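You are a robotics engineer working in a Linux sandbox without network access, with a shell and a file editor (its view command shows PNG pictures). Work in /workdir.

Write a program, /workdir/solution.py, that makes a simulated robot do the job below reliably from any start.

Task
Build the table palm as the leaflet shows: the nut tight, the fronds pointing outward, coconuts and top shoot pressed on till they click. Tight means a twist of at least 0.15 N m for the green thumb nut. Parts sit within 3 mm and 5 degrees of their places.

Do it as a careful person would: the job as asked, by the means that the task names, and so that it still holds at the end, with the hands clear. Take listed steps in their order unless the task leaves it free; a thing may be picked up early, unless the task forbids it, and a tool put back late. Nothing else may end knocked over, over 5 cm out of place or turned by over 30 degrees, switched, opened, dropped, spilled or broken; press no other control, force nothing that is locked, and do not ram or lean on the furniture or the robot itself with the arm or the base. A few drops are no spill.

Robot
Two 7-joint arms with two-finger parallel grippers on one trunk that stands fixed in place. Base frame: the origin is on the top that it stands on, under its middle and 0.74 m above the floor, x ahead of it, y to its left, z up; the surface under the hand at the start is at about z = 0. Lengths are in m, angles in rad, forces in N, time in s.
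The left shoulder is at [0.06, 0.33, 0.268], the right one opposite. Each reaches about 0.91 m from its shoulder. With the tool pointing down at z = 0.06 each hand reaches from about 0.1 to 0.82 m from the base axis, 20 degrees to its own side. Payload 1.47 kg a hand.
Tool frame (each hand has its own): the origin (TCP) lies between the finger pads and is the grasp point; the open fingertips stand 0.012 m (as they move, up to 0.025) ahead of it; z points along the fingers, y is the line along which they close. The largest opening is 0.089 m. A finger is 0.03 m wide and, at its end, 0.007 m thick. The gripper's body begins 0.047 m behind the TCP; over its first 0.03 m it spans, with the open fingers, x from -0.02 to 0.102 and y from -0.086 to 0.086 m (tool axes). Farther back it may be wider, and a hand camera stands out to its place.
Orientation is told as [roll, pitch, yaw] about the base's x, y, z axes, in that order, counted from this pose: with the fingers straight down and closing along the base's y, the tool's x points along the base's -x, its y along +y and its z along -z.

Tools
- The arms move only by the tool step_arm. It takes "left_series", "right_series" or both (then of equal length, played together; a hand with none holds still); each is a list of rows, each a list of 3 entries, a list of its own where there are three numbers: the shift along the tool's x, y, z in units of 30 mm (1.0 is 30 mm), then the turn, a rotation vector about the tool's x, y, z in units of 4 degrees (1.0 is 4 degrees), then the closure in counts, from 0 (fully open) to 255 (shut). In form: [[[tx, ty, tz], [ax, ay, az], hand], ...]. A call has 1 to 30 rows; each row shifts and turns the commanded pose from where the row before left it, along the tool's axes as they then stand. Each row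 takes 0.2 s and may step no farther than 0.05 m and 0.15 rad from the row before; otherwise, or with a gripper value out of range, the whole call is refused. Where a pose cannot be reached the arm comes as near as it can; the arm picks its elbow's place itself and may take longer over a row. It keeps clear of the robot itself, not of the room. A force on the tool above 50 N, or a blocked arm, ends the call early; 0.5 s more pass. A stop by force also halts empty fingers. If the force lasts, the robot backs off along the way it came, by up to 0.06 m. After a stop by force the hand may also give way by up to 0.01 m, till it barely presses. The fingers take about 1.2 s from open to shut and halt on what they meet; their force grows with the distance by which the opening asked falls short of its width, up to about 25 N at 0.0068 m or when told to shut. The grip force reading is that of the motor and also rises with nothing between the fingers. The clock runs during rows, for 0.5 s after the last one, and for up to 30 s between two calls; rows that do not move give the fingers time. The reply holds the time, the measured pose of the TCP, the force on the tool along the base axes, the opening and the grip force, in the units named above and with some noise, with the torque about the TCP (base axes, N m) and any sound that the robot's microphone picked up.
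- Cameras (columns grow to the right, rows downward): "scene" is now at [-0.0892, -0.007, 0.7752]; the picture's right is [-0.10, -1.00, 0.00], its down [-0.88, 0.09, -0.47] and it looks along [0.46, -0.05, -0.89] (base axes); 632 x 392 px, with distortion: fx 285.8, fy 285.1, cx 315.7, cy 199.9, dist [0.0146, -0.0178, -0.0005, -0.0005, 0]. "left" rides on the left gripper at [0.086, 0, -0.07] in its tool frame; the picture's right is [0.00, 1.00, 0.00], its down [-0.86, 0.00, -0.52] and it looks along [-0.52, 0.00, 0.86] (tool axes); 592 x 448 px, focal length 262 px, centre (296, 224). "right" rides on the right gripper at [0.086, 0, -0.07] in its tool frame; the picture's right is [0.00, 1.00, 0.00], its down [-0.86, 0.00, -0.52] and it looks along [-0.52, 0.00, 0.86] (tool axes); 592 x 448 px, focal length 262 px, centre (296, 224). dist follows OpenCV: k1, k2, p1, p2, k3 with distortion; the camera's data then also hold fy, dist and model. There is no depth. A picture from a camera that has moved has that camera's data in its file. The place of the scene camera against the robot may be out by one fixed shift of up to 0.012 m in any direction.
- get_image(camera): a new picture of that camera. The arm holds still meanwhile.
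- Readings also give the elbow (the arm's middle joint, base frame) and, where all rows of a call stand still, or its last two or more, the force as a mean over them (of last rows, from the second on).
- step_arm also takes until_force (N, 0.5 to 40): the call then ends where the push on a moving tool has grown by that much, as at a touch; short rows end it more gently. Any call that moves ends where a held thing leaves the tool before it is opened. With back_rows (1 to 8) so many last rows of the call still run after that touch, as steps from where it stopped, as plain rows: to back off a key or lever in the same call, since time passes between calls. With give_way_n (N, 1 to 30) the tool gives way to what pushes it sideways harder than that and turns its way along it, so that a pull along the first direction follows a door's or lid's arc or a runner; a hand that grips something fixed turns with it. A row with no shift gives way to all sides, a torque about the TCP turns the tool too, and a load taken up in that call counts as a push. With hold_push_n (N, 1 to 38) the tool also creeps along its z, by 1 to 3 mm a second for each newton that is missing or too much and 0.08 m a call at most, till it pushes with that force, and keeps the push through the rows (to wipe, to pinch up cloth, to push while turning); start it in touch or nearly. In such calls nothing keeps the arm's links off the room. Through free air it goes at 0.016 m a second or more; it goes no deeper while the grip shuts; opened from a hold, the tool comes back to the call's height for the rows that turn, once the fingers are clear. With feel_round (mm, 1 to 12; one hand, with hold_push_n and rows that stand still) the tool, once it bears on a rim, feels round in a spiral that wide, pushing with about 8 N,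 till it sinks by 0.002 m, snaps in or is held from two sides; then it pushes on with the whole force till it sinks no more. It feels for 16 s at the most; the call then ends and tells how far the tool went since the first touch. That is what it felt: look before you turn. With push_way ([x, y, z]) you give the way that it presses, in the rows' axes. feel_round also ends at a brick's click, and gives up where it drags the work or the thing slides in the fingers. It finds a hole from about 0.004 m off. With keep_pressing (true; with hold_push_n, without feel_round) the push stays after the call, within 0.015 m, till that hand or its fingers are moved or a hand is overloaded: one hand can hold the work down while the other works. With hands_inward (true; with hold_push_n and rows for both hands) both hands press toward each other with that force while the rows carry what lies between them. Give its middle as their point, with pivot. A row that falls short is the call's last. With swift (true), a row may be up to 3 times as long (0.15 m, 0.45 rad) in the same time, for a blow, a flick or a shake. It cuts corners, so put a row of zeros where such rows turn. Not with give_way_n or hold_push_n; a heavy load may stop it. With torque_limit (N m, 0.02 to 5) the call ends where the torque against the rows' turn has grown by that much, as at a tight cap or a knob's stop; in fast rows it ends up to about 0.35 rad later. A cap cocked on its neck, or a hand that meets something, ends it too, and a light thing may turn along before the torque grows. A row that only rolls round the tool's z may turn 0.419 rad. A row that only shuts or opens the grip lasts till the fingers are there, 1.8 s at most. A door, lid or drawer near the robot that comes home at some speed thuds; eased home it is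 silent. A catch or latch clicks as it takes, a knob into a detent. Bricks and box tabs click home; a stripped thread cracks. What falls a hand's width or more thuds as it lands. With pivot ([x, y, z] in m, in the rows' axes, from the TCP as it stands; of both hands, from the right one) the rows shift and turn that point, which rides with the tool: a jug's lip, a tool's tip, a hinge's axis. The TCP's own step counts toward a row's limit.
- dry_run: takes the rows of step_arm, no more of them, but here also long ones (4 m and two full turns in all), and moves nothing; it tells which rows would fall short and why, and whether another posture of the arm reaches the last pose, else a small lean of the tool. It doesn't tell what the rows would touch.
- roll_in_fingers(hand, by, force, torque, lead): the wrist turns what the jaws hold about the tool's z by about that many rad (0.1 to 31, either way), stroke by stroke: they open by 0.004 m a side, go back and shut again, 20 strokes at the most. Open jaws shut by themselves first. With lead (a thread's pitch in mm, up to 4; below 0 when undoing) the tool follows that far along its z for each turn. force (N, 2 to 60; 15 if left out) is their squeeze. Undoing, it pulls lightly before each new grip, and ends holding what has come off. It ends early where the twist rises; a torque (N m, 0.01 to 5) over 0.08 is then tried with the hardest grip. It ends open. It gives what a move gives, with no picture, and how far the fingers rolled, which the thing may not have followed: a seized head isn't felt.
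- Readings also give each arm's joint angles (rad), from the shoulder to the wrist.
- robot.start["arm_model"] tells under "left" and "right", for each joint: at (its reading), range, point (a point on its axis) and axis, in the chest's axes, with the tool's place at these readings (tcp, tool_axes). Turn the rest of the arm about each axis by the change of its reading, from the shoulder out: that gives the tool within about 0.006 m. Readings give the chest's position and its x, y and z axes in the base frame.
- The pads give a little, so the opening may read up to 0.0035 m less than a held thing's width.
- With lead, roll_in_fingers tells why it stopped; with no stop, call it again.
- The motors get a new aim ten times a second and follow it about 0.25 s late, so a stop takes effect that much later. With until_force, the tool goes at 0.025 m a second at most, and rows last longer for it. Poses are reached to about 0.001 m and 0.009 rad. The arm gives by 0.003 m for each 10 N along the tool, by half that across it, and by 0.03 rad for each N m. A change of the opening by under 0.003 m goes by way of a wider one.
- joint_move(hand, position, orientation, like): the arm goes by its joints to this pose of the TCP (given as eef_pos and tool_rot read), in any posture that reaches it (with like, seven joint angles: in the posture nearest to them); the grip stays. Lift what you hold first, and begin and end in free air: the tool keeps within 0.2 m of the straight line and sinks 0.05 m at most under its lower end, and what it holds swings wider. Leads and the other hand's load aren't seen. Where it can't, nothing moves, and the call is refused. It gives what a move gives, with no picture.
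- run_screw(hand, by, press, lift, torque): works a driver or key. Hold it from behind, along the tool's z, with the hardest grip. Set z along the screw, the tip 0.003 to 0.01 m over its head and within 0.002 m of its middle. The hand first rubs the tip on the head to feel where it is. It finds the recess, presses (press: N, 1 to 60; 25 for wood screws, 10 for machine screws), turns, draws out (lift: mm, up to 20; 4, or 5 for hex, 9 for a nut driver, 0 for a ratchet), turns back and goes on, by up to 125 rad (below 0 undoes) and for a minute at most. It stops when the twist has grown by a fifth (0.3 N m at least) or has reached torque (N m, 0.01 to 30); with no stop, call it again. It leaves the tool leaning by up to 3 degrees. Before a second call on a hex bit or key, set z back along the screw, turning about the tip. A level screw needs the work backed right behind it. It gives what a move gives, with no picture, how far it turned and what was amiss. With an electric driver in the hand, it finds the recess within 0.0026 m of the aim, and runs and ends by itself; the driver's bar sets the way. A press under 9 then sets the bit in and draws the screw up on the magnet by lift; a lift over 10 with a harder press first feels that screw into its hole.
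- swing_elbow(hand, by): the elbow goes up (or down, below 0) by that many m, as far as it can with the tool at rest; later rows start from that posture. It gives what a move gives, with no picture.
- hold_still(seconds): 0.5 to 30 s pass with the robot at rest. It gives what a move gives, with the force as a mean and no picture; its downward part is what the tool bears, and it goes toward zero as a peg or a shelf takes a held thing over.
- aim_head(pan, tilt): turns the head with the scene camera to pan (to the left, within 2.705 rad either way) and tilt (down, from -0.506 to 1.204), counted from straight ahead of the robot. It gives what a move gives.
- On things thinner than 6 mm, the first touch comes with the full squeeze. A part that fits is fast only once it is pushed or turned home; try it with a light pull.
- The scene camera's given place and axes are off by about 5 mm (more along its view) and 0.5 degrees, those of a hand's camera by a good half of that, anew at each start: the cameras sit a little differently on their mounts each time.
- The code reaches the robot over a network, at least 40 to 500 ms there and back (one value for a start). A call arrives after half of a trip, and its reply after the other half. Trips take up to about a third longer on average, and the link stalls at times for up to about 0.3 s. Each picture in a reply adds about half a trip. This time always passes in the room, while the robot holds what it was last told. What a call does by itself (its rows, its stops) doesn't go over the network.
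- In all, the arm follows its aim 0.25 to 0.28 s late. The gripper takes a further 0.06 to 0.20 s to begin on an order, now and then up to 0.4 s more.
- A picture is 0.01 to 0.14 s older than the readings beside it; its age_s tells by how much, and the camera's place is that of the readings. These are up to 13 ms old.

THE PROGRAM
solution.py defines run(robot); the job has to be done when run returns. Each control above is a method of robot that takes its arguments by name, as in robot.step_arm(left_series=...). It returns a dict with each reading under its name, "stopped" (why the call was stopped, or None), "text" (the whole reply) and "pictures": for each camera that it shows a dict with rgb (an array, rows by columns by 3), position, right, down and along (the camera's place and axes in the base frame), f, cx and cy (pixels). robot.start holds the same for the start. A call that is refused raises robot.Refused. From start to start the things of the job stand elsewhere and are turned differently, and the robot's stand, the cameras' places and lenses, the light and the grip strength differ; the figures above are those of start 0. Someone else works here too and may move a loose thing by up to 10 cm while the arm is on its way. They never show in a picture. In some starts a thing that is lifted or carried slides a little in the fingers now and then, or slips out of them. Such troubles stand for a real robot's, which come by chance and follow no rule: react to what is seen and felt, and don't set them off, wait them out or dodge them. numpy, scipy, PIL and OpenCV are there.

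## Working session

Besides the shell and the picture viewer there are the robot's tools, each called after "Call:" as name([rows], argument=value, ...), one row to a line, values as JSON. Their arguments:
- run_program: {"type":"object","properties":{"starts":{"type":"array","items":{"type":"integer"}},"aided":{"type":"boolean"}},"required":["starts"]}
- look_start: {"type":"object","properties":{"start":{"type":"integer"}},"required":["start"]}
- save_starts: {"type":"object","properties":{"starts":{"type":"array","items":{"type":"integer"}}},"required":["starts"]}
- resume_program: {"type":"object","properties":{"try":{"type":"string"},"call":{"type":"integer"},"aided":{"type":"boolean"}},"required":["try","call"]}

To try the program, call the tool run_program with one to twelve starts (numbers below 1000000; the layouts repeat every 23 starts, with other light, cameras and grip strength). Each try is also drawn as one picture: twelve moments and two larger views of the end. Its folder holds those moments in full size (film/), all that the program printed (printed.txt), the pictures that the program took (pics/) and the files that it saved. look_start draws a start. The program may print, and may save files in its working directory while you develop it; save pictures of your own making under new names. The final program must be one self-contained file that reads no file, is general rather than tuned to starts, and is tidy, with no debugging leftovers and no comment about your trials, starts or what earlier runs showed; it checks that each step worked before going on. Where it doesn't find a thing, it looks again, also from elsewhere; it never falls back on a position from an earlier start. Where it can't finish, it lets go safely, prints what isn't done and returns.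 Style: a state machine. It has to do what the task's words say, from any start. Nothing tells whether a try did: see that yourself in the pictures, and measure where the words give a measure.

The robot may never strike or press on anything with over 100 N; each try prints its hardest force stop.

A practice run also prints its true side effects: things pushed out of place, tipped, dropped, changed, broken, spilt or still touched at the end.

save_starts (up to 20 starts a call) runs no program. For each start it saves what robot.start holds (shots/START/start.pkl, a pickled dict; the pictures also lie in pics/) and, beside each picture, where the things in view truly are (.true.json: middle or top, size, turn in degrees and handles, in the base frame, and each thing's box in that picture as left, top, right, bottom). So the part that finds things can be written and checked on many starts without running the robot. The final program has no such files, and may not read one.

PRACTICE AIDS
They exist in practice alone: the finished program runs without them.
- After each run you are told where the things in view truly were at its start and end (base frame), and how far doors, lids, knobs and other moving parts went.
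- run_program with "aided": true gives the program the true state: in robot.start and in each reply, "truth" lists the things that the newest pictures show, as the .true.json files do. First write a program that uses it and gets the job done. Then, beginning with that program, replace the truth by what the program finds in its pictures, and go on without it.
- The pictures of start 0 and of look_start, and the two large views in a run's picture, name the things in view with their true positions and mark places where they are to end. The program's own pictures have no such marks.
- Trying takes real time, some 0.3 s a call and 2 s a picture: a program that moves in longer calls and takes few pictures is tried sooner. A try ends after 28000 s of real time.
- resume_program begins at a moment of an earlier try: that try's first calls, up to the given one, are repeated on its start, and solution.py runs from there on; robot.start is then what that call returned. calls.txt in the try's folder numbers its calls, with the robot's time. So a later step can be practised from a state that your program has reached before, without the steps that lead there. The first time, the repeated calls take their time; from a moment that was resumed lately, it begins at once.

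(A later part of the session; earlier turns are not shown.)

Call:
run_program(starts=[222,244,239,237,236,230,240,251,252,233,249,243])

```text
start 222: the program ran to its end; ended at 1433 s after 742 calls; force stops 0; side effects: none; picture: runs/030_start222/film.png
truly, at the start (base frame, m): large trunk ring middle [0.199, 0.343, 0.008], turned -1.0 degrees; large trunk ring middle [0.395, 0.265, 0.008], turned -67.0 degrees; medium trunk ring middle [0.437, 0.558, 0.008], turned -20.0 degrees; medium trunk ring middle [0.275, 0.31, 0.008], turned 1.0 degrees; small trunk ring middle [0.259, 0.616, 0.008], turned 67.0 degrees; small trunk ring middle [0.294, 0.096, 0.008], turned 17.0 degrees; coconut collar middle [0.297, 0.188, 0.015], turned 142.0 degrees; palm crown middle [0.16, 0.099, 0.013], turned 177.0 degrees; palm frond middle [0.263, 0.724, 0.024], turned -118.0 degrees; palm frond middle [0.137, 0.778, 0.016], turned 137.0 degrees; palm frond middle [0.119, 0.486, 0.016], turned -63.0 degrees; palm frond middle [0.073, 0.623, 0.016], turned -91.0 degrees; palm frond middle [0.606, 0.77, 0.016], turned -1.0 degrees; palm frond middle [0.46, 0.733, 0.029], turned 90.0 degrees; small coconut middle [0.193, 0.243, 0.014], turned 69.0 degrees; small coconut middle [0.329, 0.589, 0.014], turned -173.0 degrees
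truly, at the end (base frame, m): large trunk ring middle [0.32, 0.47, 0.032], turned 30.0 degrees; large trunk ring middle [0.319, 0.47, 0.048], turned 16.0 degrees; medium trunk ring middle [0.32, 0.471, 0.064], turned -76.0 degrees; medium trunk ring middle [0.32, 0.47, 0.08], turned -31.0 degrees; coconut collar middle [0.319, 0.47, 0.135], turned -168.0 degrees; palm crown middle [0.319, 0.47, 0.163], turned -87.0 degrees; palm frond middle [0.253, 0.427, 0.173], turned -147.0 degrees; palm frond middle [0.391, 0.435, 0.173], turned -26.0 degrees; palm frond middle [0.248, 0.506, 0.173], turned 153.0 degrees; palm frond middle [0.315, 0.55, 0.173], turned 93.0 degrees; palm frond middle [0.386, 0.514, 0.173], turned 33.0 degrees; palm frond middle [0.324, 0.391, 0.173], turned -87.0 degrees; green thumb nut middle [0.32, 0.47, 0.186], turned 117.0 degrees; top shoot middle [0.32, 0.47, 0.211], turned 0.0 degrees; white treat box right lid wing middle [0.219, -0.668, 0.002], turned to 0.0 degrees (shut 90.0, open 0.0); white treat box lid flap middle [0.325, -0.776, 0.002], turned to 0.0 degrees (shut 90.0, open 0.0)
truly, parts that move: white treat box left lid wing turns from 90 (shut) to 0 (open) degrees: 0 at the start, 0 to 0 on the way, 0 at the end; white treat box left back ear turns from 90 (shut) to 0 (open) degrees: 0 at the start, 0 to 0 on the way, 0 at the end; white treat box lid flap turns from 90 (shut) to 0 (open) degrees: 0 at the start, 0 to 0 on the way, 0 at the end; white treat box right lid wing turns from 90 (shut) to 0 (open) degrees: 0 at the start, 0 to 0 on the way, 0 at the end
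The palm is built.

start 244: the program ran to its end; ended at 1611 s after 788 calls; force stops 0; side effects: none; picture: runs/030_start244/film.png
truly, at the start (base frame, m): large trunk ring middle [0.208, -0.05, 0.008], turned -46.0 degrees; large trunk ring middle [0.208, 0.066, 0.008], turned 170.0 degrees; medium trunk ring middle [0.213, 0.301, 0.008], turned 119.0 degrees; medium trunk ring middle [0.288, -0.077, 0.008], turned -126.0 degrees; small trunk ring middle [0.281, -0.157, 0.008], turned -150.0 degrees; small trunk ring middle [0.306, 0.023, 0.008], turned -146.0 degrees; coconut collar middle [0.398, -0.205, 0.015], turned 55.0 degrees; palm crown middle [0.093, -0.2, 0.013], turned -74.0 degrees; palm frond middle [0.114, 0.072, 0.016], turned -57.0 degrees; palm frond middle [0.363, 0.523, 0.016], turned -62.0 degrees; palm frond middle [0.447, 0.298, 0.016], turned -84.0 degrees; palm frond middle [0.337, 0.379, 0.014], turned -63.0 degrees; palm frond middle [0.456, 0.43, 0.029], turned 88.0 degrees; small coconut middle [0.521, -0.133, 0.014], turned -151.0 degrees; small coconut middle [0.37, 0.056, 0.014], turned 89.0 degrees; small coconut middle [0.381, -0.038, 0.014], turned -108.0 degrees
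truly, at the end (base frame, m): large trunk ring middle [0.32, 0.17, 0.048], turned -106.0 degrees; large trunk ring middle [0.32, 0.17, 0.032], turned 136.0 degrees; medium trunk ring middle [0.319, 0.169, 0.064], turned 124.0 degrees; medium trunk ring middle [0.32, 0.17, 0.08], turned 167.0 degrees; coconut collar middle [0.32, 0.17, 0.135], turned 91.0 degrees; palm crown middle [0.32, 0.169, 0.163], turned -152.0 degrees; palm frond middle [0.387, 0.127, 0.173], turned -32.0 degrees; palm frond middle [0.317, 0.09, 0.173], turned -92.0 degrees; palm frond middle [0.253, 0.212, 0.173], turned 148.0 degrees; palm frond middle [0.39, 0.206, 0.173], turned 28.0 degrees; palm frond middle [0.323, 0.249, 0.173], turned 88.0 degrees; palm frond middle [0.249, 0.133, 0.173], turned -152.0 degrees; green thumb nut middle [0.32, 0.17, 0.186], turned 40.0 degrees; top shoot middle [0.32, 0.17, 0.211], turned -60.0 degrees; white treat box right side middle [0.209, -0.728, 0.002], turned to 0.0 degrees (shut 90.0, open 0.0); white treat box right back ear middle [0.21, -0.849, 0.002], turned to 0.0 degrees (shut 90.0, open 0.0)
truly, parts that move: white treat box right side turns from 90 (shut) to 0 (open) degrees: 0 at the start, 0 to 0 on the way, 0 at the end; white treat box right back ear turns from 90 (shut) to 0 (open) degrees: 0 at the start, 0 to 0 on the way, 0 at the end
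The palm is built.

start 239: the program ran to its end; ended at 982 s after 366 calls; force stops 0; side effects: none; picture: runs/030_start239/film.png
truly, at the start (base frame, m): large trunk ring middle [0.441, -0.071, 0.008], turned -62.0 degrees; large trunk ring middle [0.357, -0.349, 0.008], turned 103.0 degrees; medium trunk ring middle [0.089, -0.149, 0.008], turned 141.0 degrees; medium trunk ring middle [0.329, -0.258, 0.008], turned 55.0 degrees; small trunk ring middle [0.24, -0.245, 0.008], turned 22.0 degrees; small trunk ring middle [0.175, -0.182, 0.008], turned -99.0 degrees; coconut collar middle [0.439, -0.43, 0.015], turned 2.0 degrees; palm crown middle [0.264, -0.355, 0.013], turned 93.0 degrees; palm frond middle [0.169, -0.031, 0.016], turned -93.0 degrees; palm frond middle [0.342, 0.244, 0.024], turned -117.0 degrees; palm frond middle [0.317, -0.151, 0.016], turned -17.0 degrees; palm frond middle [0.509, 0.287, 0.016], turned -7.0 degrees; palm frond middle [0.332, 0.102, 0.016], turned -156.0 degrees; palm frond middle [0.093, 0.05, 0.016], turned -107.0 degrees; small coconut middle [0.574, -0.307, 0.014], turned 175.0 degrees; small coconut middle [0.449, 0.087, 0.014], turned 98.0 degrees
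truly, at the end (base frame, m): large trunk ring middle [0.32, -0.03, 0.032], turned 1.0 degrees; large trunk ring middle [0.221, 0.24, 0.008], turned -151.0 degrees; medium trunk ring middle [0.089, -0.149, 0.008], turned 141.0 degrees; medium trunk ring middle [0.329, -0.258, 0.008], turned 55.0 degrees; small trunk ring middle [0.24, -0.245, 0.008], turned 22.0 degrees; small trunk ring middle [0.175, -0.182, 0.008], turned -99.0 degrees; coconut collar middle [0.439, -0.43, 0.015], turned 2.0 degrees; palm crown middle [0.264, -0.355, 0.013], turned 93.0 degrees; palm frond middle [0.186, -0.028, 0.022], turned -57.0 degrees; palm frond middle [0.342, 0.244, 0.024], turned -117.0 degrees; palm frond middle [0.202, 0.091, 0.016], turned 120.0 degrees; palm frond middle [0.509, 0.287, 0.016], turned -7.0 degrees; palm frond middle [0.361, -0.168, 0.016], turned -160.0 degrees; palm frond middle [0.056, 0.078, 0.022], turned -76.0 degrees; small coconut middle [0.574, -0.307, 0.014], turned 175.0 degrees; small coconut middle [0.449, 0.087, 0.014], turned 98.0 degrees
Not done: 1 large ring not built in, 2 medium ring not built in, 2 small ring not built in, 1 collar not built in, 3 coconut not built in, 1 crown not built in, 1 nut not built in, 6 frond not built in, 1 top shoot not built in, nut not tight. Troubles: ['plan: no way to take the large ring', 'plan: no way to take the large ring', 'plan: no way to take the large ring']

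start 237: the program ran to its end; ended at 4859 s after 1658 calls; force stops 0; side effects: none; picture: runs/030_start237/film.png
truly, at the start (base frame, m): large trunk ring middle [0.197, -0.006, 0.008], turned 122.0 degrees; large trunk ring middle [0.388, -0.288, 0.008], turned -93.0 degrees; medium trunk ring middle [0.235, -0.183, 0.008], turned -84.0 degrees; medium trunk ring middle [0.151, -0.275, 0.008], turned -39.0 degrees; small trunk ring middle [0.12, -0.02, 0.008], turned 40.0 degrees; small trunk ring middle [0.447, -0.49, 0.008], turned 96.0 degrees; coconut collar middle [0.37, -0.396, 0.015], turned -79.0 degrees; palm crown middle [0.247, -0.4, 0.013], turned -24.0 degrees; palm frond middle [0.21, 0.183, 0.029], turned 90.0 degrees; palm frond middle [0.26, 0.183, 0.029], turned 90.0 degrees; palm frond middle [0.358, 0.296, 0.016], turned -91.0 degrees; palm frond middle [0.532, 0.241, 0.016], turned -10.0 degrees; palm frond middle [0.41, 0.183, 0.029], turned 90.0 degrees; palm frond middle [0.303, 0.046, 0.016], turned -142.0 degrees; small coconut middle [0.619, -0.387, 0.014], turned 49.0 degrees; small coconut middle [0.254, -0.239, 0.014], turned 36.0 degrees
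truly, at the end (base frame, m): large trunk ring middle [0.321, -0.08, 0.032], turned 180.0 degrees; large trunk ring middle [0.32, -0.081, 0.048], turned -14.0 degrees; medium trunk ring middle [0.321, -0.08, 0.064], turned -91.0 degrees; medium trunk ring middle [0.321, -0.08, 0.08], turned -135.0 degrees; small trunk ring middle [0.32, -0.081, 0.096], turned 74.0 degrees; small trunk ring middle [0.32, -0.08, 0.112], turned 166.0 degrees; coconut collar middle [0.32, -0.08, 0.135], turned -13.0 degrees; palm crown middle [0.32, -0.081, 0.163], turned 43.0 degrees; palm frond middle [0.322, -0.349, 0.022], turned 66.0 degrees; palm frond middle [0.337, -0.158, 0.173], turned -77.0 degrees; palm frond middle [0.396, -0.103, 0.173], turned -17.0 degrees; palm frond middle [0.261, -0.134, 0.173], turned -137.0 degrees; palm frond middle [0.302, -0.003, 0.173], turned 103.0 degrees; palm frond middle [0.244, -0.057, 0.173], turned 163.0 degrees; small coconut middle [0.301, -0.062, 0.135], turned 91.0 degrees; green thumb nut middle [0.32, -0.08, 0.186], turned -16.0 degrees
Not done: 1 frond not built in, 1 top shoot not built in. Troubles: ['bring: the part has swung in the fingers', 'put_down: stopped on the way']

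start 236: the program ran to its end; ended at 1838 s after 957 calls; force stops 0; side effects: none; picture: runs/030_start236/film.png
truly, at the start (base frame, m): large trunk ring middle [0.507, -0.292, 0.008], turned 77.0 degrees; large trunk ring middle [0.319, -0.133, 0.008], turned 110.0 degrees; medium trunk ring middle [0.218, 0.061, 0.008], turned 92.0 degrees; medium trunk ring middle [0.076, -0.167, 0.008], turned 161.0 degrees; small trunk ring middle [0.431, 0.072, 0.008], turned -90.0 degrees; small trunk ring middle [0.239, -0.13, 0.008], turned 93.0 degrees; coconut collar middle [0.299, -0.293, 0.015], turned -133.0 degrees; palm crown middle [0.132, -0.045, 0.013], turned 14.0 degrees; palm frond middle [0.21, 0.333, 0.029], turned 90.0 degrees; palm frond middle [0.26, 0.333, 0.029], turned 90.0 degrees; palm frond middle [0.068, 0.122, 0.016], turned 130.0 degrees; palm frond middle [0.36, 0.333, 0.029], turned 90.0 degrees; palm frond middle [0.426, 0.226, 0.016], turned 3.0 degrees; palm frond middle [0.581, 0.371, 0.016], turned -168.0 degrees; small coconut middle [0.377, -0.241, 0.014], turned -80.0 degrees; small coconut middle [0.414, 0.162, 0.014], turned -60.0 degrees
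truly, at the end (base frame, m): large trunk ring middle [0.32, 0.07, 0.048], turned 134.0 degrees; large trunk ring middle [0.32, 0.07, 0.032], turned 134.0 degrees; medium trunk ring middle [0.32, 0.069, 0.064], turned 105.0 degrees; medium trunk ring middle [0.32, 0.07, 0.08], turned 30.0 degrees; coconut collar middle [0.321, 0.07, 0.135], turned -96.0 degrees; palm crown middle [0.32, 0.07, 0.163], turned 44.0 degrees; palm frond middle [0.262, 0.015, 0.173], turned -136.0 degrees; palm frond middle [0.243, 0.092, 0.173], turned 164.0 degrees; palm frond middle [0.377, 0.126, 0.173], turned 44.0 degrees; palm frond middle [0.396, 0.048, 0.173], turned -16.0 degrees; palm frond middle [0.3, 0.147, 0.173], turned 104.0 degrees; palm frond middle [0.339, -0.007, 0.173], turned -76.0 degrees; green thumb nut middle [0.32, 0.07, 0.186], turned 138.0 degrees; top shoot middle [0.32, 0.07, 0.211], turned -165.0 degrees; white treat box right front ear middle [0.209, -0.706, 0.002], turned to -0.0 degrees (shut 90.0, open 0.0); white treat box right side middle [0.209, -0.828, 0.002], turned to 0.0 degrees (shut 90.0, open 0.0)
truly, parts that move: white treat box right front ear turns from 90 (shut) to 0 (open) degrees: -0 at the start, -0 to -0 on the way, -0 at the end; white treat box right side turns from 90 (shut) to 0 (open) degrees: 0 at the start, 0 to 0 on the way, 0 at the end
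The palm is built.

start 230: the program ran to its end; ended at 1807 s after 1028 calls; force stops 0; side effects: none; picture: runs/030_start230/film.png
truly, at the start (base frame, m): large trunk ring middle [0.396, -0.153, 0.008], turned -84.0 degrees; large trunk ring middle [0.305, -0.171, 0.008], turned -85.0 degrees; medium trunk ring middle [0.375, -0.461, 0.008], turned 152.0 degrees; medium trunk ring middle [0.432, -0.02, 0.008], turned -125.0 degrees; small trunk ring middle [0.217, 0.089, 0.008], turned -163.0 degrees; small trunk ring middle [0.332, -0.263, 0.008], turned -101.0 degrees; coconut collar middle [0.621, -0.314, 0.015], turned 69.0 degrees; palm crown middle [0.195, -0.416, 0.013], turned 34.0 degrees; palm frond middle [0.112, 0.132, 0.022], turned -1.0 degrees; palm frond middle [0.213, 0.299, 0.016], turned -142.0 degrees; palm frond middle [0.136, -0.002, 0.016], turned 93.0 degrees; palm frond middle [0.309, 0.207, 0.029], turned 85.0 degrees; palm frond middle [0.359, 0.203, 0.029], turned 85.0 degrees; palm frond middle [0.473, 0.296, 0.016], turned 8.0 degrees; small coconut middle [0.39, 0.084, 0.014], turned 152.0 degrees; small coconut middle [0.226, -0.232, 0.014], turned 74.0 degrees
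truly, at the end (base frame, m): large trunk ring middle [0.318, -0.032, 0.048], turned -152.0 degrees; large trunk ring middle [0.318, -0.032, 0.032], turned -34.0 degrees; medium trunk ring middle [0.318, -0.032, 0.08], turned -82.0 degrees; medium trunk ring middle [0.318, -0.031, 0.064], turned -38.0 degrees; coconut collar middle [0.318, -0.031, 0.135], turned 158.0 degrees; palm crown middle [0.318, -0.031, 0.163], turned 12.0 degrees; palm frond middle [0.24, -0.047, 0.173], turned -168.0 degrees; palm frond middle [0.371, -0.09, 0.173], turned -49.0 degrees; palm frond middle [0.265, 0.029, 0.173], turned 131.0 degrees; palm frond middle [0.293, -0.106, 0.173], turned -108.0 degrees; palm frond middle [0.343, 0.044, 0.173], turned 72.0 degrees; palm frond middle [0.396, -0.015, 0.173], turned 12.0 degrees; green thumb nut middle [0.318, -0.031, 0.186], turned 98.0 degrees; top shoot middle [0.318, -0.031, 0.211], turned -120.0 degrees; cracker pack middle [0.245, -0.655, 0.015], turned -4.0 degrees; white treat box right front ear middle [0.209, -0.806, 0.002], turned to -0.0 degrees (shut 90.0, open 0.0)
truly, parts that move: white treat box right front ear turns from 90 (shut) to 0 (open) degrees: -0 at the start, -0 to -0 on the way, -0 at the end
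The palm is built.

start 240: the program ran to its end; ended at 1547 s after 905 calls; force stops 0; side effects: none; picture: runs/030_start240/film.png
truly, at the start (base frame, m): large trunk ring middle [0.374, 0.331, 0.008], turned -172.0 degrees; large trunk ring middle [0.284, 0.037, 0.008], turned -102.0 degrees; medium trunk ring middle [0.09, 0.114, 0.008], turned -130.0 degrees; medium trunk ring middle [0.362, 0.125, 0.008], turned 93.0 degrees; small trunk ring middle [0.459, 0.113, 0.008], turned 177.0 degrees; small trunk ring middle [0.273, 0.183, 0.008], turned -22.0 degrees; coconut collar middle [0.203, -0.059, 0.015], turned -169.0 degrees; palm crown middle [0.185, 0.08, 0.013], turned -137.0 degrees; palm frond middle [0.64, 0.624, 0.016], turned 108.0 degrees; palm frond middle [0.403, 0.478, 0.016], turned 29.0 degrees; palm frond middle [0.589, 0.303, 0.016], turned -32.0 degrees; palm frond middle [0.735, 0.525, 0.016], turned -5.0 degrees; palm frond middle [0.576, 0.174, 0.016], turned 38.0 degrees; palm frond middle [0.837, 0.387, 0.016], turned -69.0 degrees; small coconut middle [0.35, 0.026, 0.009], turned -83.0 degrees; small coconut middle [0.281, 0.332, 0.014], turned 21.0 degrees
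truly, at the end (base frame, m): large trunk ring middle [0.488, 0.247, 0.032], turned 165.0 degrees; large trunk ring middle [0.487, 0.247, 0.048], turned -131.0 degrees; medium trunk ring middle [0.488, 0.247, 0.08], turned -106.0 degrees; medium trunk ring middle [0.488, 0.248, 0.064], turned 60.0 degrees; small trunk ring middle [0.487, 0.247, 0.096], turned -72.0 degrees; coconut collar middle [0.488, 0.248, 0.135], turned -118.0 degrees; palm crown middle [0.487, 0.247, 0.163], turned -76.0 degrees; palm frond middle [0.431, 0.191, 0.173], turned -136.0 degrees; palm frond middle [0.564, 0.225, 0.173], turned -16.0 degrees; palm frond middle [0.545, 0.302, 0.173], turned 44.0 degrees; palm frond middle [0.507, 0.17, 0.173], turned -76.0 degrees; palm frond middle [0.468, 0.324, 0.173], turned 104.0 degrees; palm frond middle [0.411, 0.269, 0.173], turned 164.0 degrees; green thumb nut middle [0.488, 0.248, 0.186], turned -3.0 degrees; top shoot middle [0.488, 0.248, 0.211], turned -76.0 degrees; box leaflet middle [0.062, -0.57, 0.133], turned -135.0 degrees
The palm is built.

start 251: the program ran to its end; ended at 1876 s after 992 calls; force stops 0; side effects: none; picture: runs/030_start251/film.png
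truly, at the start (base frame, m): large trunk ring middle [0.522, -0.066, 0.008], turned -57.0 degrees; large trunk ring middle [0.092, 0.013, 0.008], turned 73.0 degrees; medium trunk ring middle [0.326, 0.089, 0.008], turned -171.0 degrees; medium trunk ring middle [0.168, 0.294, 0.008], turned -80.0 degrees; small trunk ring middle [0.203, 0.003, 0.008], turned 15.0 degrees; small trunk ring middle [0.152, 0.096, 0.008], turned 21.0 degrees; coconut collar middle [0.366, -0.173, 0.015], turned 32.0 degrees; palm crown middle [0.111, -0.141, 0.013], turned -163.0 degrees; palm frond middle [0.217, 0.439, 0.016], turned -90.0 degrees; palm frond middle [0.309, 0.352, 0.016], turned 36.0 degrees; palm frond middle [0.31, 0.483, 0.029], turned 90.0 degrees; palm frond middle [0.36, 0.483, 0.029], turned 90.0 degrees; palm frond middle [0.433, 0.577, 0.016], turned -91.0 degrees; small coconut middle [0.09, 0.148, 0.014], turned 44.0 degrees; small coconut middle [0.212, -0.107, 0.014], turned 61.0 degrees; small coconut middle [0.254, 0.008, 0.014], turned 12.0 degrees
truly, at the end (base frame, m): large trunk ring middle [0.269, 0.22, 0.032], turned 15.0 degrees; large trunk ring middle [0.27, 0.219, 0.048], turned 42.0 degrees; medium trunk ring middle [0.27, 0.219, 0.064], turned 164.0 degrees; medium trunk ring middle [0.27, 0.22, 0.08], turned -59.0 degrees; coconut collar middle [0.271, 0.219, 0.135], turned 54.0 degrees; palm crown middle [0.27, 0.22, 0.163], turned -137.0 degrees; palm frond middle [0.252, 0.297, 0.173], turned 103.0 degrees; palm frond middle [0.328, 0.274, 0.173], turned 43.0 degrees; palm frond middle [0.194, 0.243, 0.173], turned 163.0 degrees; palm frond middle [0.346, 0.197, 0.173], turned -17.0 degrees; palm frond middle [0.288, 0.142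, 0.173], turned -77.0 degrees; palm frond middle [0.212, 0.165, 0.173], turned -137.0 degrees; green thumb nut middle [0.27, 0.22, 0.186], turned 16.0 degrees; top shoot middle [0.27, 0.22, 0.211], turned -29.0 degrees; white treat box right back ear middle [0.16, -0.799, 0.002], turned to 0.0 degrees (shut 90.0, open 0.0); white treat box back wall middle [0.275, -0.799, 0.002], turned to -0.0 degrees (shut 90.0, open 0.0)
truly, parts that move: white treat box back wall turns from 90 (shut) to 0 (open) degrees: -0 at the start, -0 to -0 on the way, -0 at the end; white treat box right back ear turns from 90 (shut) to 0 (open) degrees: 0 at the start, 0 to 0 on the way, 0 at the end
The palm is built.

start 252: the program ran to its end; ended at 1729 s after 1005 calls; force stops 0; side effects: none; picture: runs/030_start252/film.png
truly, at the start (base frame, m): large trunk ring middle [0.556, -0.344, 0.008], turned -82.0 degrees; large trunk ring middle [0.166, -0.259, 0.008], turned 65.0 degrees; medium trunk ring middle [0.113, 0.035, 0.008], turned 34.0 degrees; medium trunk ring middle [0.384, -0.346, 0.008], turned 167.0 degrees; small trunk ring middle [0.148, -0.038, 0.008], turned -136.0 degrees; small trunk ring middle [0.258, -0.246, 0.008], turned 109.0 degrees; coconut collar middle [0.279, -0.335, 0.015], turned -65.0 degrees; palm crown middle [0.168, -0.393, 0.013], turned -170.0 degrees; palm frond middle [0.061, 0.155, 0.016], turned -97.0 degrees; palm frond middle [0.24, 0.238, 0.029], turned 92.0 degrees; palm frond middle [0.29, 0.239, 0.029], turned 92.0 degrees; palm frond middle [0.442, 0.291, 0.022], turned 54.0 degrees; palm frond middle [0.389, 0.242, 0.029], turned 92.0 degrees; palm frond middle [0.337, 0.094, 0.016], turned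 -166.0 degrees; small coconut middle [0.274, -0.157, 0.014], turned -161.0 degrees; small coconut middle [0.387, -0.228, 0.014], turned 147.0 degrees
truly, at the end (base frame, m): large trunk ring middle [0.32, -0.03, 0.032], turned -30.0 degrees; large trunk ring middle [0.321, -0.03, 0.048], turned -31.0 degrees; medium trunk ring middle [0.32, -0.029, 0.064], turned 47.0 degrees; medium trunk ring middle [0.32, -0.03, 0.08], turned -76.0 degrees; coconut collar middle [0.32, -0.03, 0.135], turned -33.0 degrees; palm crown middle [0.32, -0.03, 0.163], turned -93.0 degrees; palm frond middle [0.316, -0.109, 0.173], turned -93.0 degrees; palm frond middle [0.39, 0.006, 0.173], turned 27.0 degrees; palm frond middle [0.325, 0.049, 0.173], turned 87.0 degrees; palm frond middle [0.249, -0.066, 0.173], turned -153.0 degrees; palm frond middle [0.253, 0.013, 0.173], turned 147.0 degrees; palm frond middle [0.386, -0.074, 0.173], turned -33.0 degrees; green thumb nut middle [0.32, -0.03, 0.186], turned 0.0 degrees; top shoot middle [0.32, -0.03, 0.211], turned 60.0 degrees; cracker pack middle [0.245, -0.655, 0.015], turned -4.0 degrees; white treat box right front ear middle [0.209, -0.806, 0.002], turned to -0.0 degrees (shut 90.0, open 0.0)
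truly, parts that move: white treat box right front ear turns from 90 (shut) to 0 (open) degrees: -0 at the start, -0 to -0 on the way, -0 at the end
The palm is built.

start 233: the program ran to its end; ended at 1595 s after 967 calls; force stops 0; side effects: none; picture: runs/030_start233/film.png
truly, at the start (base frame, m): large trunk ring middle [0.376, 0.172, 0.008], turned -172.0 degrees; large trunk ring middle [0.379, 0.31, 0.008], turned -18.0 degrees; medium trunk ring middle [0.43, 0.406, 0.008], turned -126.0 degrees; small trunk ring middle [0.287, 0.19, 0.008], turned 180.0 degrees; small trunk ring middle [0.115, 0.189, 0.008], turned -11.0 degrees; coconut collar middle [0.134, 0.471, 0.015], turned -95.0 degrees; palm crown middle [0.251, 0.084, 0.013], turned 82.0 degrees; palm frond middle [0.086, 0.609, 0.016], turned 133.0 degrees; palm frond middle [0.152, 0.814, 0.016], turned -61.0 degrees; palm frond middle [0.358, 0.619, 0.009], turned -170.0 degrees; palm frond middle [0.416, 0.581, 0.016], turned -179.0 degrees; palm frond middle [0.366, 0.837, 0.016], turned 57.0 degrees; palm frond middle [0.511, 0.766, 0.016], turned 53.0 degrees; small coconut middle [0.202, 0.539, 0.014], turned 88.0 degrees; small coconut middle [0.298, 0.294, 0.014], turned 108.0 degrees; small coconut middle [0.458, 0.531, 0.014], turned 109.0 degrees
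truly, at the end (base frame, m): large trunk ring middle [0.32, 0.47, 0.048], turned -120.0 degrees; coconut collar middle [0.32, 0.469, 0.135], turned -136.0 degrees; palm crown middle [0.32, 0.47, 0.163], turned 167.0 degrees; palm frond middle [0.397, 0.452, 0.173], turned -13.0 degrees; palm frond middle [0.242, 0.487, 0.173], turned 167.0 degrees; palm frond middle [0.266, 0.412, 0.173], turned -133.0 degrees; palm frond middle [0.344, 0.394, 0.173], turned -73.0 degrees; palm frond middle [0.374, 0.528, 0.173], turned 47.0 degrees; palm frond middle [0.296, 0.546, 0.173], turned 107.0 degrees; green thumb nut middle [0.32, 0.47, 0.186], turned 86.0 degrees; top shoot middle [0.32, 0.47, 0.211], turned -30.0 degrees; white treat box right lid wing middle [0.219, -0.668, 0.002], turned to 0.0 degrees (shut 90.0, open 0.0); white treat box lid flap middle [0.325, -0.776, 0.002], turned to 0.0 degrees (shut 90.0, open 0.0); frond holder middle [0.335, 0.69, 0.009], turned 2.0 degrees; white treat box lid middle [0.325, -0.665, 0.002], turned to 0.0 degrees (shut 90.0, open 0.0)
truly, parts that move: white treat box left lid wing turns from 90 (shut) to 0 (open) degrees: 0 at the start, 0 to 0 on the way, 0 at the end; white treat box left back ear turns from 90 (shut) to 0 (open) degrees: 0 at the start, 0 to 0 on the way, 0 at the end; white treat box lid flap turns from 90 (shut) to 0 (open) degrees: 0 at the start, 0 to 0 on the way, 0 at the end; white treat box right lid wing turns from 90 (shut) to 0 (open) degrees: 0 at the start, 0 to 0 on the way, 0 at the end; white treat box lid turns from 90 (shut) to 0 (open) degrees: 0 at the start, 0 to 0 on the way, 0 at the end; white treat box inner wall turns from 90 (shut) to 0 (open) degrees: 0 at the start, 0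 to 0 on the way, 0 at the end; white treat box wall top turns from 90 (shut) to 0 (open) degrees: -0 at the start, -0 to -0 on the way, -0 at the end
The palm is built.

start 249: the program ran to its end; ended at 1351 s after 832 calls; force stops 0; side effects: none; picture: runs/030_start249/film.png
truly, at the start (base frame, m): large trunk ring middle [0.43, 0.397, 0.008], turned -32.0 degrees; large trunk ring middle [0.198, 0.138, 0.008], turned -47.0 degrees; medium trunk ring middle [0.29, 0.323, 0.008], turned -81.0 degrees; medium trunk ring middle [0.188, 0.345, 0.008], turned -5.0 degrees; small trunk ring middle [0.102, 0.543, 0.008], turned -135.0 degrees; small trunk ring middle [0.213, 0.222, 0.008], turned -51.0 degrees; coconut collar middle [0.377, 0.175, 0.015], turned -151.0 degrees; palm crown middle [0.089, 0.15, 0.013], turned -61.0 degrees; palm frond middle [0.273, 0.807, 0.016], turned -151.0 degrees; palm frond middle [0.024, 0.649, 0.016], turned -174.0 degrees; palm frond middle [0.437, 0.503, 0.016], turned 74.0 degrees; palm frond middle [0.383, 0.838, 0.016], turned -68.0 degrees; palm frond middle [0.552, 0.771, 0.016], turned -22.0 degrees; palm frond middle [0.328, 0.604, 0.016], turned -156.0 degrees; small coconut middle [0.453, 0.603, 0.014], turned -48.0 degrees; small coconut middle [0.414, 0.04, 0.014], turned -80.0 degrees
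truly, at the end (base frame, m): large trunk ring middle [0.321, 0.47, 0.032], turned 59.0 degrees; large trunk ring middle [0.32, 0.469, 0.048], turned 29.0 degrees; medium trunk ring middle [0.32, 0.469, 0.064], turned -15.0 degrees; coconut collar middle [0.321, 0.47, 0.135], turned -76.0 degrees; palm crown middle [0.32, 0.47, 0.163], turned 44.0 degrees; palm frond middle [0.3, 0.547, 0.173], turned 104.0 degrees; palm frond middle [0.263, 0.414, 0.173], turned -136.0 degrees; palm frond middle [0.396, 0.449, 0.173], turned -16.0 degrees; palm frond middle [0.377, 0.526, 0.173], turned 44.0 degrees; palm frond middle [0.339, 0.393, 0.173], turned -76.0 degrees; palm frond middle [0.243, 0.492, 0.173], turned 164.0 degrees; green thumb nut middle [0.32, 0.47, 0.186], turned -131.0 degrees; top shoot middle [0.32, 0.47, 0.211], turned 150.0 degrees; white treat box right lid wing middle [0.219, -0.668, 0.002], turned to 0.0 degrees (shut 90.0, open 0.0); white treat box lid flap middle [0.325, -0.776, 0.002], turned to 0.0 degrees (shut 90.0, open 0.0); frond holder middle [0.335, 0.685, 0.009], turned 0.0 degrees
truly, parts that move: white treat box left lid wing turns from 90 (shut) to 0 (open) degrees: 0 at the start, 0 to 0 on the way, 0 at the end; white treat box lid turns from 90 (shut) to 0 (open) degrees: 0 at the start, 0 to 0 on the way, 0 at the end; white treat box left back ear turns from 90 (shut) to 0 (open) degrees: 0 at the start, 0 to 0 on the way, 0 at the end; white treat box lid flap turns from 90 (shut) to 0 (open) degrees: 0 at the start, 0 to 0 on the way, 0 at the end; white treat box right lid wing turns from 90 (shut) to 0 (open) degrees: 0 at the start, 0 to 0 on the way, 0 at the end
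The palm is built.

start 243: the program ran to its end; ended at 1337 s after 814 calls; force stops 0; side effects: none; picture: runs/030_start243/film.png
truly, at the start (base frame, m): large trunk ring middle [0.628, 0.062, 0.008], turned -8.0 degrees; large trunk ring middle [0.126, -0.007, 0.008], turned 163.0 degrees; medium trunk ring middle [0.395, 0.49, 0.008], turned -133.0 degrees; medium trunk ring middle [0.123, 0.251, 0.008], turned 106.0 degrees; small trunk ring middle [0.39, -0.036, 0.008], turned 98.0 degrees; small trunk ring middle [0.323, 0.273, 0.008], turned -74.0 degrees; coconut collar middle [0.248, 0.185, 0.015], turned -133.0 degrees; palm crown middle [0.294, -0.005, 0.013], turned 91.0 degrees; palm frond middle [0.138, 0.732, 0.016], turned 164.0 degrees; palm frond middle [0.415, 0.583, 0.024], turned 162.0 degrees; palm frond middle [0.057, 0.6, 0.016], turned 142.0 degrees; palm frond middle [0.194, 0.528, 0.016], turned -164.0 degrees; palm frond middle [0.475, 0.729, 0.016], turned 52.0 degrees; small coconut middle [0.129, 0.148, 0.014], turned 23.0 degrees; small coconut middle [0.331, 0.111, 0.014], turned 54.0 degrees; small coconut middle [0.207, 0.0, 0.014], turned -122.0 degrees
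truly, at the end (base frame, m): large trunk ring middle [0.32, 0.37, 0.032], turned 107.0 degrees; large trunk ring middle [0.32, 0.371, 0.048], turned -106.0 degrees; medium trunk ring middle [0.321, 0.37, 0.064], turned -136.0 degrees; medium trunk ring middle [0.32, 0.37, 0.08], turned 180.0 degrees; coconut collar middle [0.32, 0.371, 0.135], turned -75.0 degrees; palm crown middle [0.32, 0.37, 0.163], turned 150.0 degrees; palm frond middle [0.251, 0.33, 0.173], turned -150.0 degrees; palm frond middle [0.32, 0.29, 0.173], turned -90.0 degrees; palm frond middle [0.251, 0.409, 0.173], turned 150.0 degrees; palm frond middle [0.389, 0.33, 0.173], turned -30.0 degrees; palm frond middle [0.32, 0.449, 0.173], turned 90.0 degrees; palm frond middle [0.389, 0.41, 0.173], turned 30.0 degrees; green thumb nut middle [0.32, 0.37, 0.186], turned -53.0 degrees; top shoot middle [0.32, 0.37, 0.211], turned 15.0 degrees; white treat box right lid wing middle [0.219, -0.768, 0.002], turned to 0.0 degrees (shut 90.0, open 0.0); white treat box lid middle [0.325, -0.765, 0.002], turned to 0.0 degrees (shut 90.0, open 0.0)
truly, parts that move: white treat box right lid wing turns from 90 (shut) to 0 (open) degrees: 0 at the start, 0 to 0 on the way, 0 at the end; white treat box lid turns from 90 (shut) to 0 (open) degrees: 0 at the start, 0 to 0 on the way, 0 at the end
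The palm is built.
```

```bash
cd /workdir/dev; grep -an "^==\|TROUBLE\|^step\|^found\|^locate\|leant\|in hand" ../runs/030_start239/log.txt | cut -c1-150 | sed -n 18,150p
```

```text
40:found base 0.53 [320. -31.  94.] tilt 1
41:found coconut 0.52 [ 574. -309.   14.] tilt 0
42:found frond 0.48 [94. 49. 16.] tilt 11
43:found coconut 0.46 [ 534. -286.   14.] tilt 0
44:found top shoot 0.35 [ 290. -469.   22.] tilt 0
45:== choose   call 60 cpu 39 00:33:17 89MB
46:== locate_palm   call 60 cpu 39 00:33:17 89MB
53:== choose   call 73 cpu 39 00:34:02 90MB
54:== locate large ring  call 73 cpu 41 00:34:05 91MB
57:locate 0.20 survey 1.00
58:== choose large ring  call 79 cpu 42 00:34:17 105MB
59:== seek large ring  call 79 cpu 42 00:34:17 105MB
63:== choose large ring  call 88 cpu 43 00:34:28 105MB
64:found large ring 1.04 [421. -50.   8.] tilt 0
65:== locate large ring  call 88 cpu 46 00:34:30 105MB
71:locate 1.05 survey 1.04
72:== plan large ring  call 98 cpu 46 00:34:49 106MB
73:== take large ring  call 98 cpu 48 00:34:51 106MB
74:step take:l 2.0 a-37/6 > mount:l 1.3 a-37/6 open 64 at [421. -49.  -0.] tool [-75. -37.  -0.] out [-0.   -0.    0.04]
84:in hand 0.82/0.78/0.00 [ 0.1 -0.   0.  -0.1  0.2 -0. ]
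85:== lift large ring  call 107 cpu 48 00:35:07 106MB
87:in hand 0.89/0.91/0.82 [-0.1 -0.   0.  -0.  -0.7 -0.2]
88:== proceed large ring  call 109 cpu 48 00:35:10 106MB
89:step mount:l 1.3 a-37/6 open 64 at [320. -30.  24.] tool [-15. -37.   0.] out None
90:== bring large ring  call 109 cpu 48 00:35:10 106MB
92:in hand 1.07/1.04/0.82 [ 0.1  0.2 -0.7 -0.   0.  -0.1]
96:== enter large ring  call 114 cpu 48 00:35:20 106MB
101:== seat large ring  call 115 cpu 48 00:35:23 106MB
109:== check large ring  call 120 cpu 48 00:35:38 106MB
111:== choose large ring  call 121 cpu 48 00:35:39 106MB
112:== locate large ring  call 121 cpu 50 00:35:40 106MB
118:locate 1.01 survey 0.95
119:== plan large ring  call 131 cpu 51 00:36:03 106MB
120:== take large ring  call 131 cpu 52 00:36:04 106MB
121:step take:r 2.3 a-37/6 > mount:r 1.6 a-37/6 open 64 at [ 357. -349.   -0.] tool [ -2. -37.   0.] out [0.   0.   0.04]
131:in hand 0.76/0.58/0.00 [ 1.1 -0.2 -1.3 -0.1 -1.6  0. ]
132:== lift large ring  call 140 cpu 52 00:36:18 106MB
134:in hand 0.81/0.75/0.76 [ 0.6  0.1  1.1 -0.8  1.5 -0.1]
135:== proceed large ring  call 142 cpu 52 00:36:21 106MB
136:step mount:r 0.7 a-37/6 open 64 at [320. -30.  40.] tool [ 30. -37.  -0.] out None
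137:== bring large ring  call 142 cpu 52 00:36:22 106MB
139:in hand 0.63/0.43/0.76 [-3.5 -0.4 -8.6  0.2 10.9 -0.9]
143:== enter large ring  call 147 cpu 53 00:36:35 106MB
167:== back_out large ring  call 161 cpu 53 00:37:03 106MB
169:!! TROUBLE Setback('the part did not go in')
170:== recover large ring  call 162 cpu 53 00:37:05 106MB
172:== proceed large ring  call 163 cpu 53 00:37:07 106MB
173:step mount:r 5.1 a-37/6 open 64 at [320. -30.  40.] tool [-30. -48.   1.] out None
174:== bring large ring  call 163 cpu 53 00:37:07 106MB
176:in hand 0.56/0.45/0.76 [-0.1 -0.2  1.8  0.  -1.4 -0. ]
180:== enter large ring  call 168 cpu 53 00:37:17 106MB
248:== back_out large ring  call 210 cpu 53 00:38:46 106MB
250:!! TROUBLE Setback('the part did not go in')
251:== recover large ring  call 211 cpu 53 00:38:48 106MB
253:== proceed large ring  call 212 cpu 53 00:38:50 106MB
254:== lower large ring  call 212 cpu 53 00:38:50 106MB
259:== choose large ring  call 216 cpu 53 00:38:57 106MB
260:== locate_palm large ring  call 216 cpu 53 00:38:57 106MB
265:== choose large ring  call 225 cpu 54 00:39:12 106MB
266:== locate large ring  call 225 cpu 55 00:39:13 106MB
272:locate 0.38 survey 1.01
273:== plan large ring  call 235 cpu 56 00:39:32 111MB
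274:!! TROUBLE Setback('no way to take the large ring')
275:== recover large ring  call 235 cpu 70 00:39:48 112MB
276:== choose large ring  call 235 cpu 70 00:39:48 112MB
277:== locate frond  call 235 cpu 72 00:39:51 112MB
280:locate 0.66 survey 0.66
281:== plan frond  call 241 cpu 75 00:40:11 107MB
282:== take frond  call 241 cpu 75 00:40:11 107MB
283:step take:l 1.4 c-15/0 > put down:l 1.2 c-15/0 open 20 at [ 270. -137.    1.] tool [163.  -4.  -0.] out [0.0001 0.0002 0.04  ]
294:in hand 0.54/0.58/0.00 [ 0.2 -0.1 -0.9  0.2  0.5 -0.1]
295:== lift frond  call 251 cpu 75 00:40:27 107MB
299:in hand 0.72/0.62/0.54 [ 0.  -0.1  0.1 -0.   0.1  0.3]
300:== proceed frond  call 254 cpu 76 00:40:34 107MB
301:step put down:l 1.1 c-15/0 open 20 at [227.  48.   1.] tool [-60.  -3.  -0.] out None
302:== put_down frond  call 254 cpu 76 00:40:34 107MB
304:in hand 0.58/0.46/0.54 [-0.  -0.1 -0.3 -0.1  0.5  0.5]
311:== choose frond  call 263 cpu 76 00:40:55 107MB
312:== locate frond  call 263 cpu 78 00:40:58 107MB
315:locate 0.76 survey 0.64
316:== plan frond  call 269 cpu 80 00:41:08 107MB
317:== take frond  call 269 cpu 81 00:41:09 107MB
318:step take:r 1.1 c-15/0 > put down:r 1.0 c-15/0 open 20 at [378. 122.   1.] tool [24. -3.  0.] out [-0.    0.    0.04]
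331:in hand 0.55/0.47/0.00 [-0.5 -0.   0.1  0.4  1.8  0.1]
332:== lift frond  call 282 cpu 81 00:41:29 107MB
336:in hand 0.00/0.60/0.55 [ 0.  0.  0.  0. -0. -0.]
337:!! TROUBLE Setback('the part has swung in the fingers')
338:== recover frond  call 285 cpu 81 00:41:35 107MB
340:== proceed frond  call 286 cpu 81 00:41:37 107MB
341:step put down:r 1.0 c-15/0 open 20 at [ 410. -151.    1.] tool [20. -3. -0.] out None
342:== put_down frond  call 286 cpu 81 00:41:37 107MB
350:== choose frond  call 294 cpu 81 00:41:53 107MB
351:== locate large ring  call 294 cpu 83 00:41:55 107MB
354:locate 0.34 survey 0.38
355:== plan large ring  call 300 cpu 84 00:42:05 110MB
356:!! TROUBLE Setback('no way to take the large ring')
357:== recover large ring  call 300 cpu 96 00:42:17 110MB
358:== choose large ring  call 300 cpu 96 00:42:17 110MB
359:== locate large ring  call 300 cpu 98 00:42:19 110MB
362:locate 0.34 survey 0.34
363:== plan large ring  call 306 cpu 99 00:42:35 110MB
364:!! TROUBLE Setback('no way to take the large ring')
365:== recover large ring  call 306 cpu 111 00:42:49 110MB
366:== choose large ring  call 306 cpu 111 00:42:49 110MB
367:== locate large ring  call 306 cpu 113 00:42:51 110MB
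370:locate 0.35 survey 0.34
371:== plan large ring  call 312 cpu 114 00:43:06 110MB
372:!! TROUBLE Setback('no way to take the large ring')
373:== recover large ring  call 312 cpu 126 00:43:19 110MB
374:== choose large ring  call 312 cpu 126 00:43:19 110MB
375:== locate large ring  call 312 cpu 128 00:43:21 110MB
378:locate 0.35 survey 0.35
379:== plan large ring  call 318 cpu 129 00:43:36 110MB
380:!! TROUBLE Setback('no way to take the large ring')
381:== recover large ring  call 318 cpu 141 00:43:49 110MB
382:== choose large ring  call 318 cpu 141 00:43:49 110MB
383:== locate large ring  call 318 cpu 143 00:43:51 110MB
388:locate 0.36 survey 0.35
389:== plan large ring  call 327 cpu 144 00:44:09 110MB
390:!! TROUBLE Setback('no way to take the large ring')
391:== recover large ring  call 327 cpu 158 00:44:23 110MB
392:== choose large ring  call 327 cpu 158 00:44:23 110MB
393:== locate large ring  call 327 cpu 160 00:44:25 110MB
396:locate 0.35 survey 0.36
397:== plan large ring  call 333 cpu 161 00:44:42 110MB
398:!! TROUBLE Setback('no way to take the large ring')
399:== recover large ring  call 333 cpu 177 00:44:58 111MB
400:== choose large ring  call 333 cpu 177 00:44:58 111MB
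401:== locate large ring  call 333 cpu 179 00:45:01 111MB
404:locate 0.36 survey 0.35
405:== plan large ring  call 339 cpu 180 00:45:21 111MB
406:!! TROUBLE Setback('no way to take the large ring')
407:== recover large ring  call 339 cpu 198 00:45:40 111MB
```

```bash
cd /workdir/dev; for d in ../runs/030_*; do echo $d $(grep -ac TROUBLE $d/log.txt) $(grep -a "TROUBLE" $d/log.txt | cut -c20-70 | sort | uniq -c | tr '\n' ';'); grep -a "leant" $d/log.txt | cut -c1-100; done; cat o1.txt | tail -3
```

```text
../runs/030_start222 0
../runs/030_start230 6 1 'stopped on the way'); 1 'the medium ring is not as it was seen'); 1 'the part did not come up'); 1 'the part did not go in'); 1 'the part has swung in the fingers'); 1 'the small ring is not as it was seen');
../runs/030_start233 4 1 'no way to take the frond'); 1 'stopped on the way'); 1 'the large ring is not as it was seen'); 1 'the part did not come up');
../runs/030_start236 0
../runs/030_start237 2 1 'stopped on the way'); 1 'the part has swung in the fingers');
../runs/030_start239 15 12 'no way to take the large ring'); 2 'the part did not go in'); 1 'the part has swung in the fingers');
../runs/030_start240 1 1 'the part did not come up');
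../runs/030_start243 0
../runs/030_start244 0
../runs/030_start249 0
../runs/030_start251 1 1 'no way there');
../runs/030_start252 3 1 'no way to take the frond'); 1 'the nut is not as it was seen'); 1 'the part did not come up');
('029_start212', 756, 'coconut', 0.44, 0.435412552369685, True)
('029_start216', 519, 'coconut', 0.49, 0.4928053766821751, True)
('029_start216', 553, 'coconut', 0.39, 0.3909490301420637, True)
```

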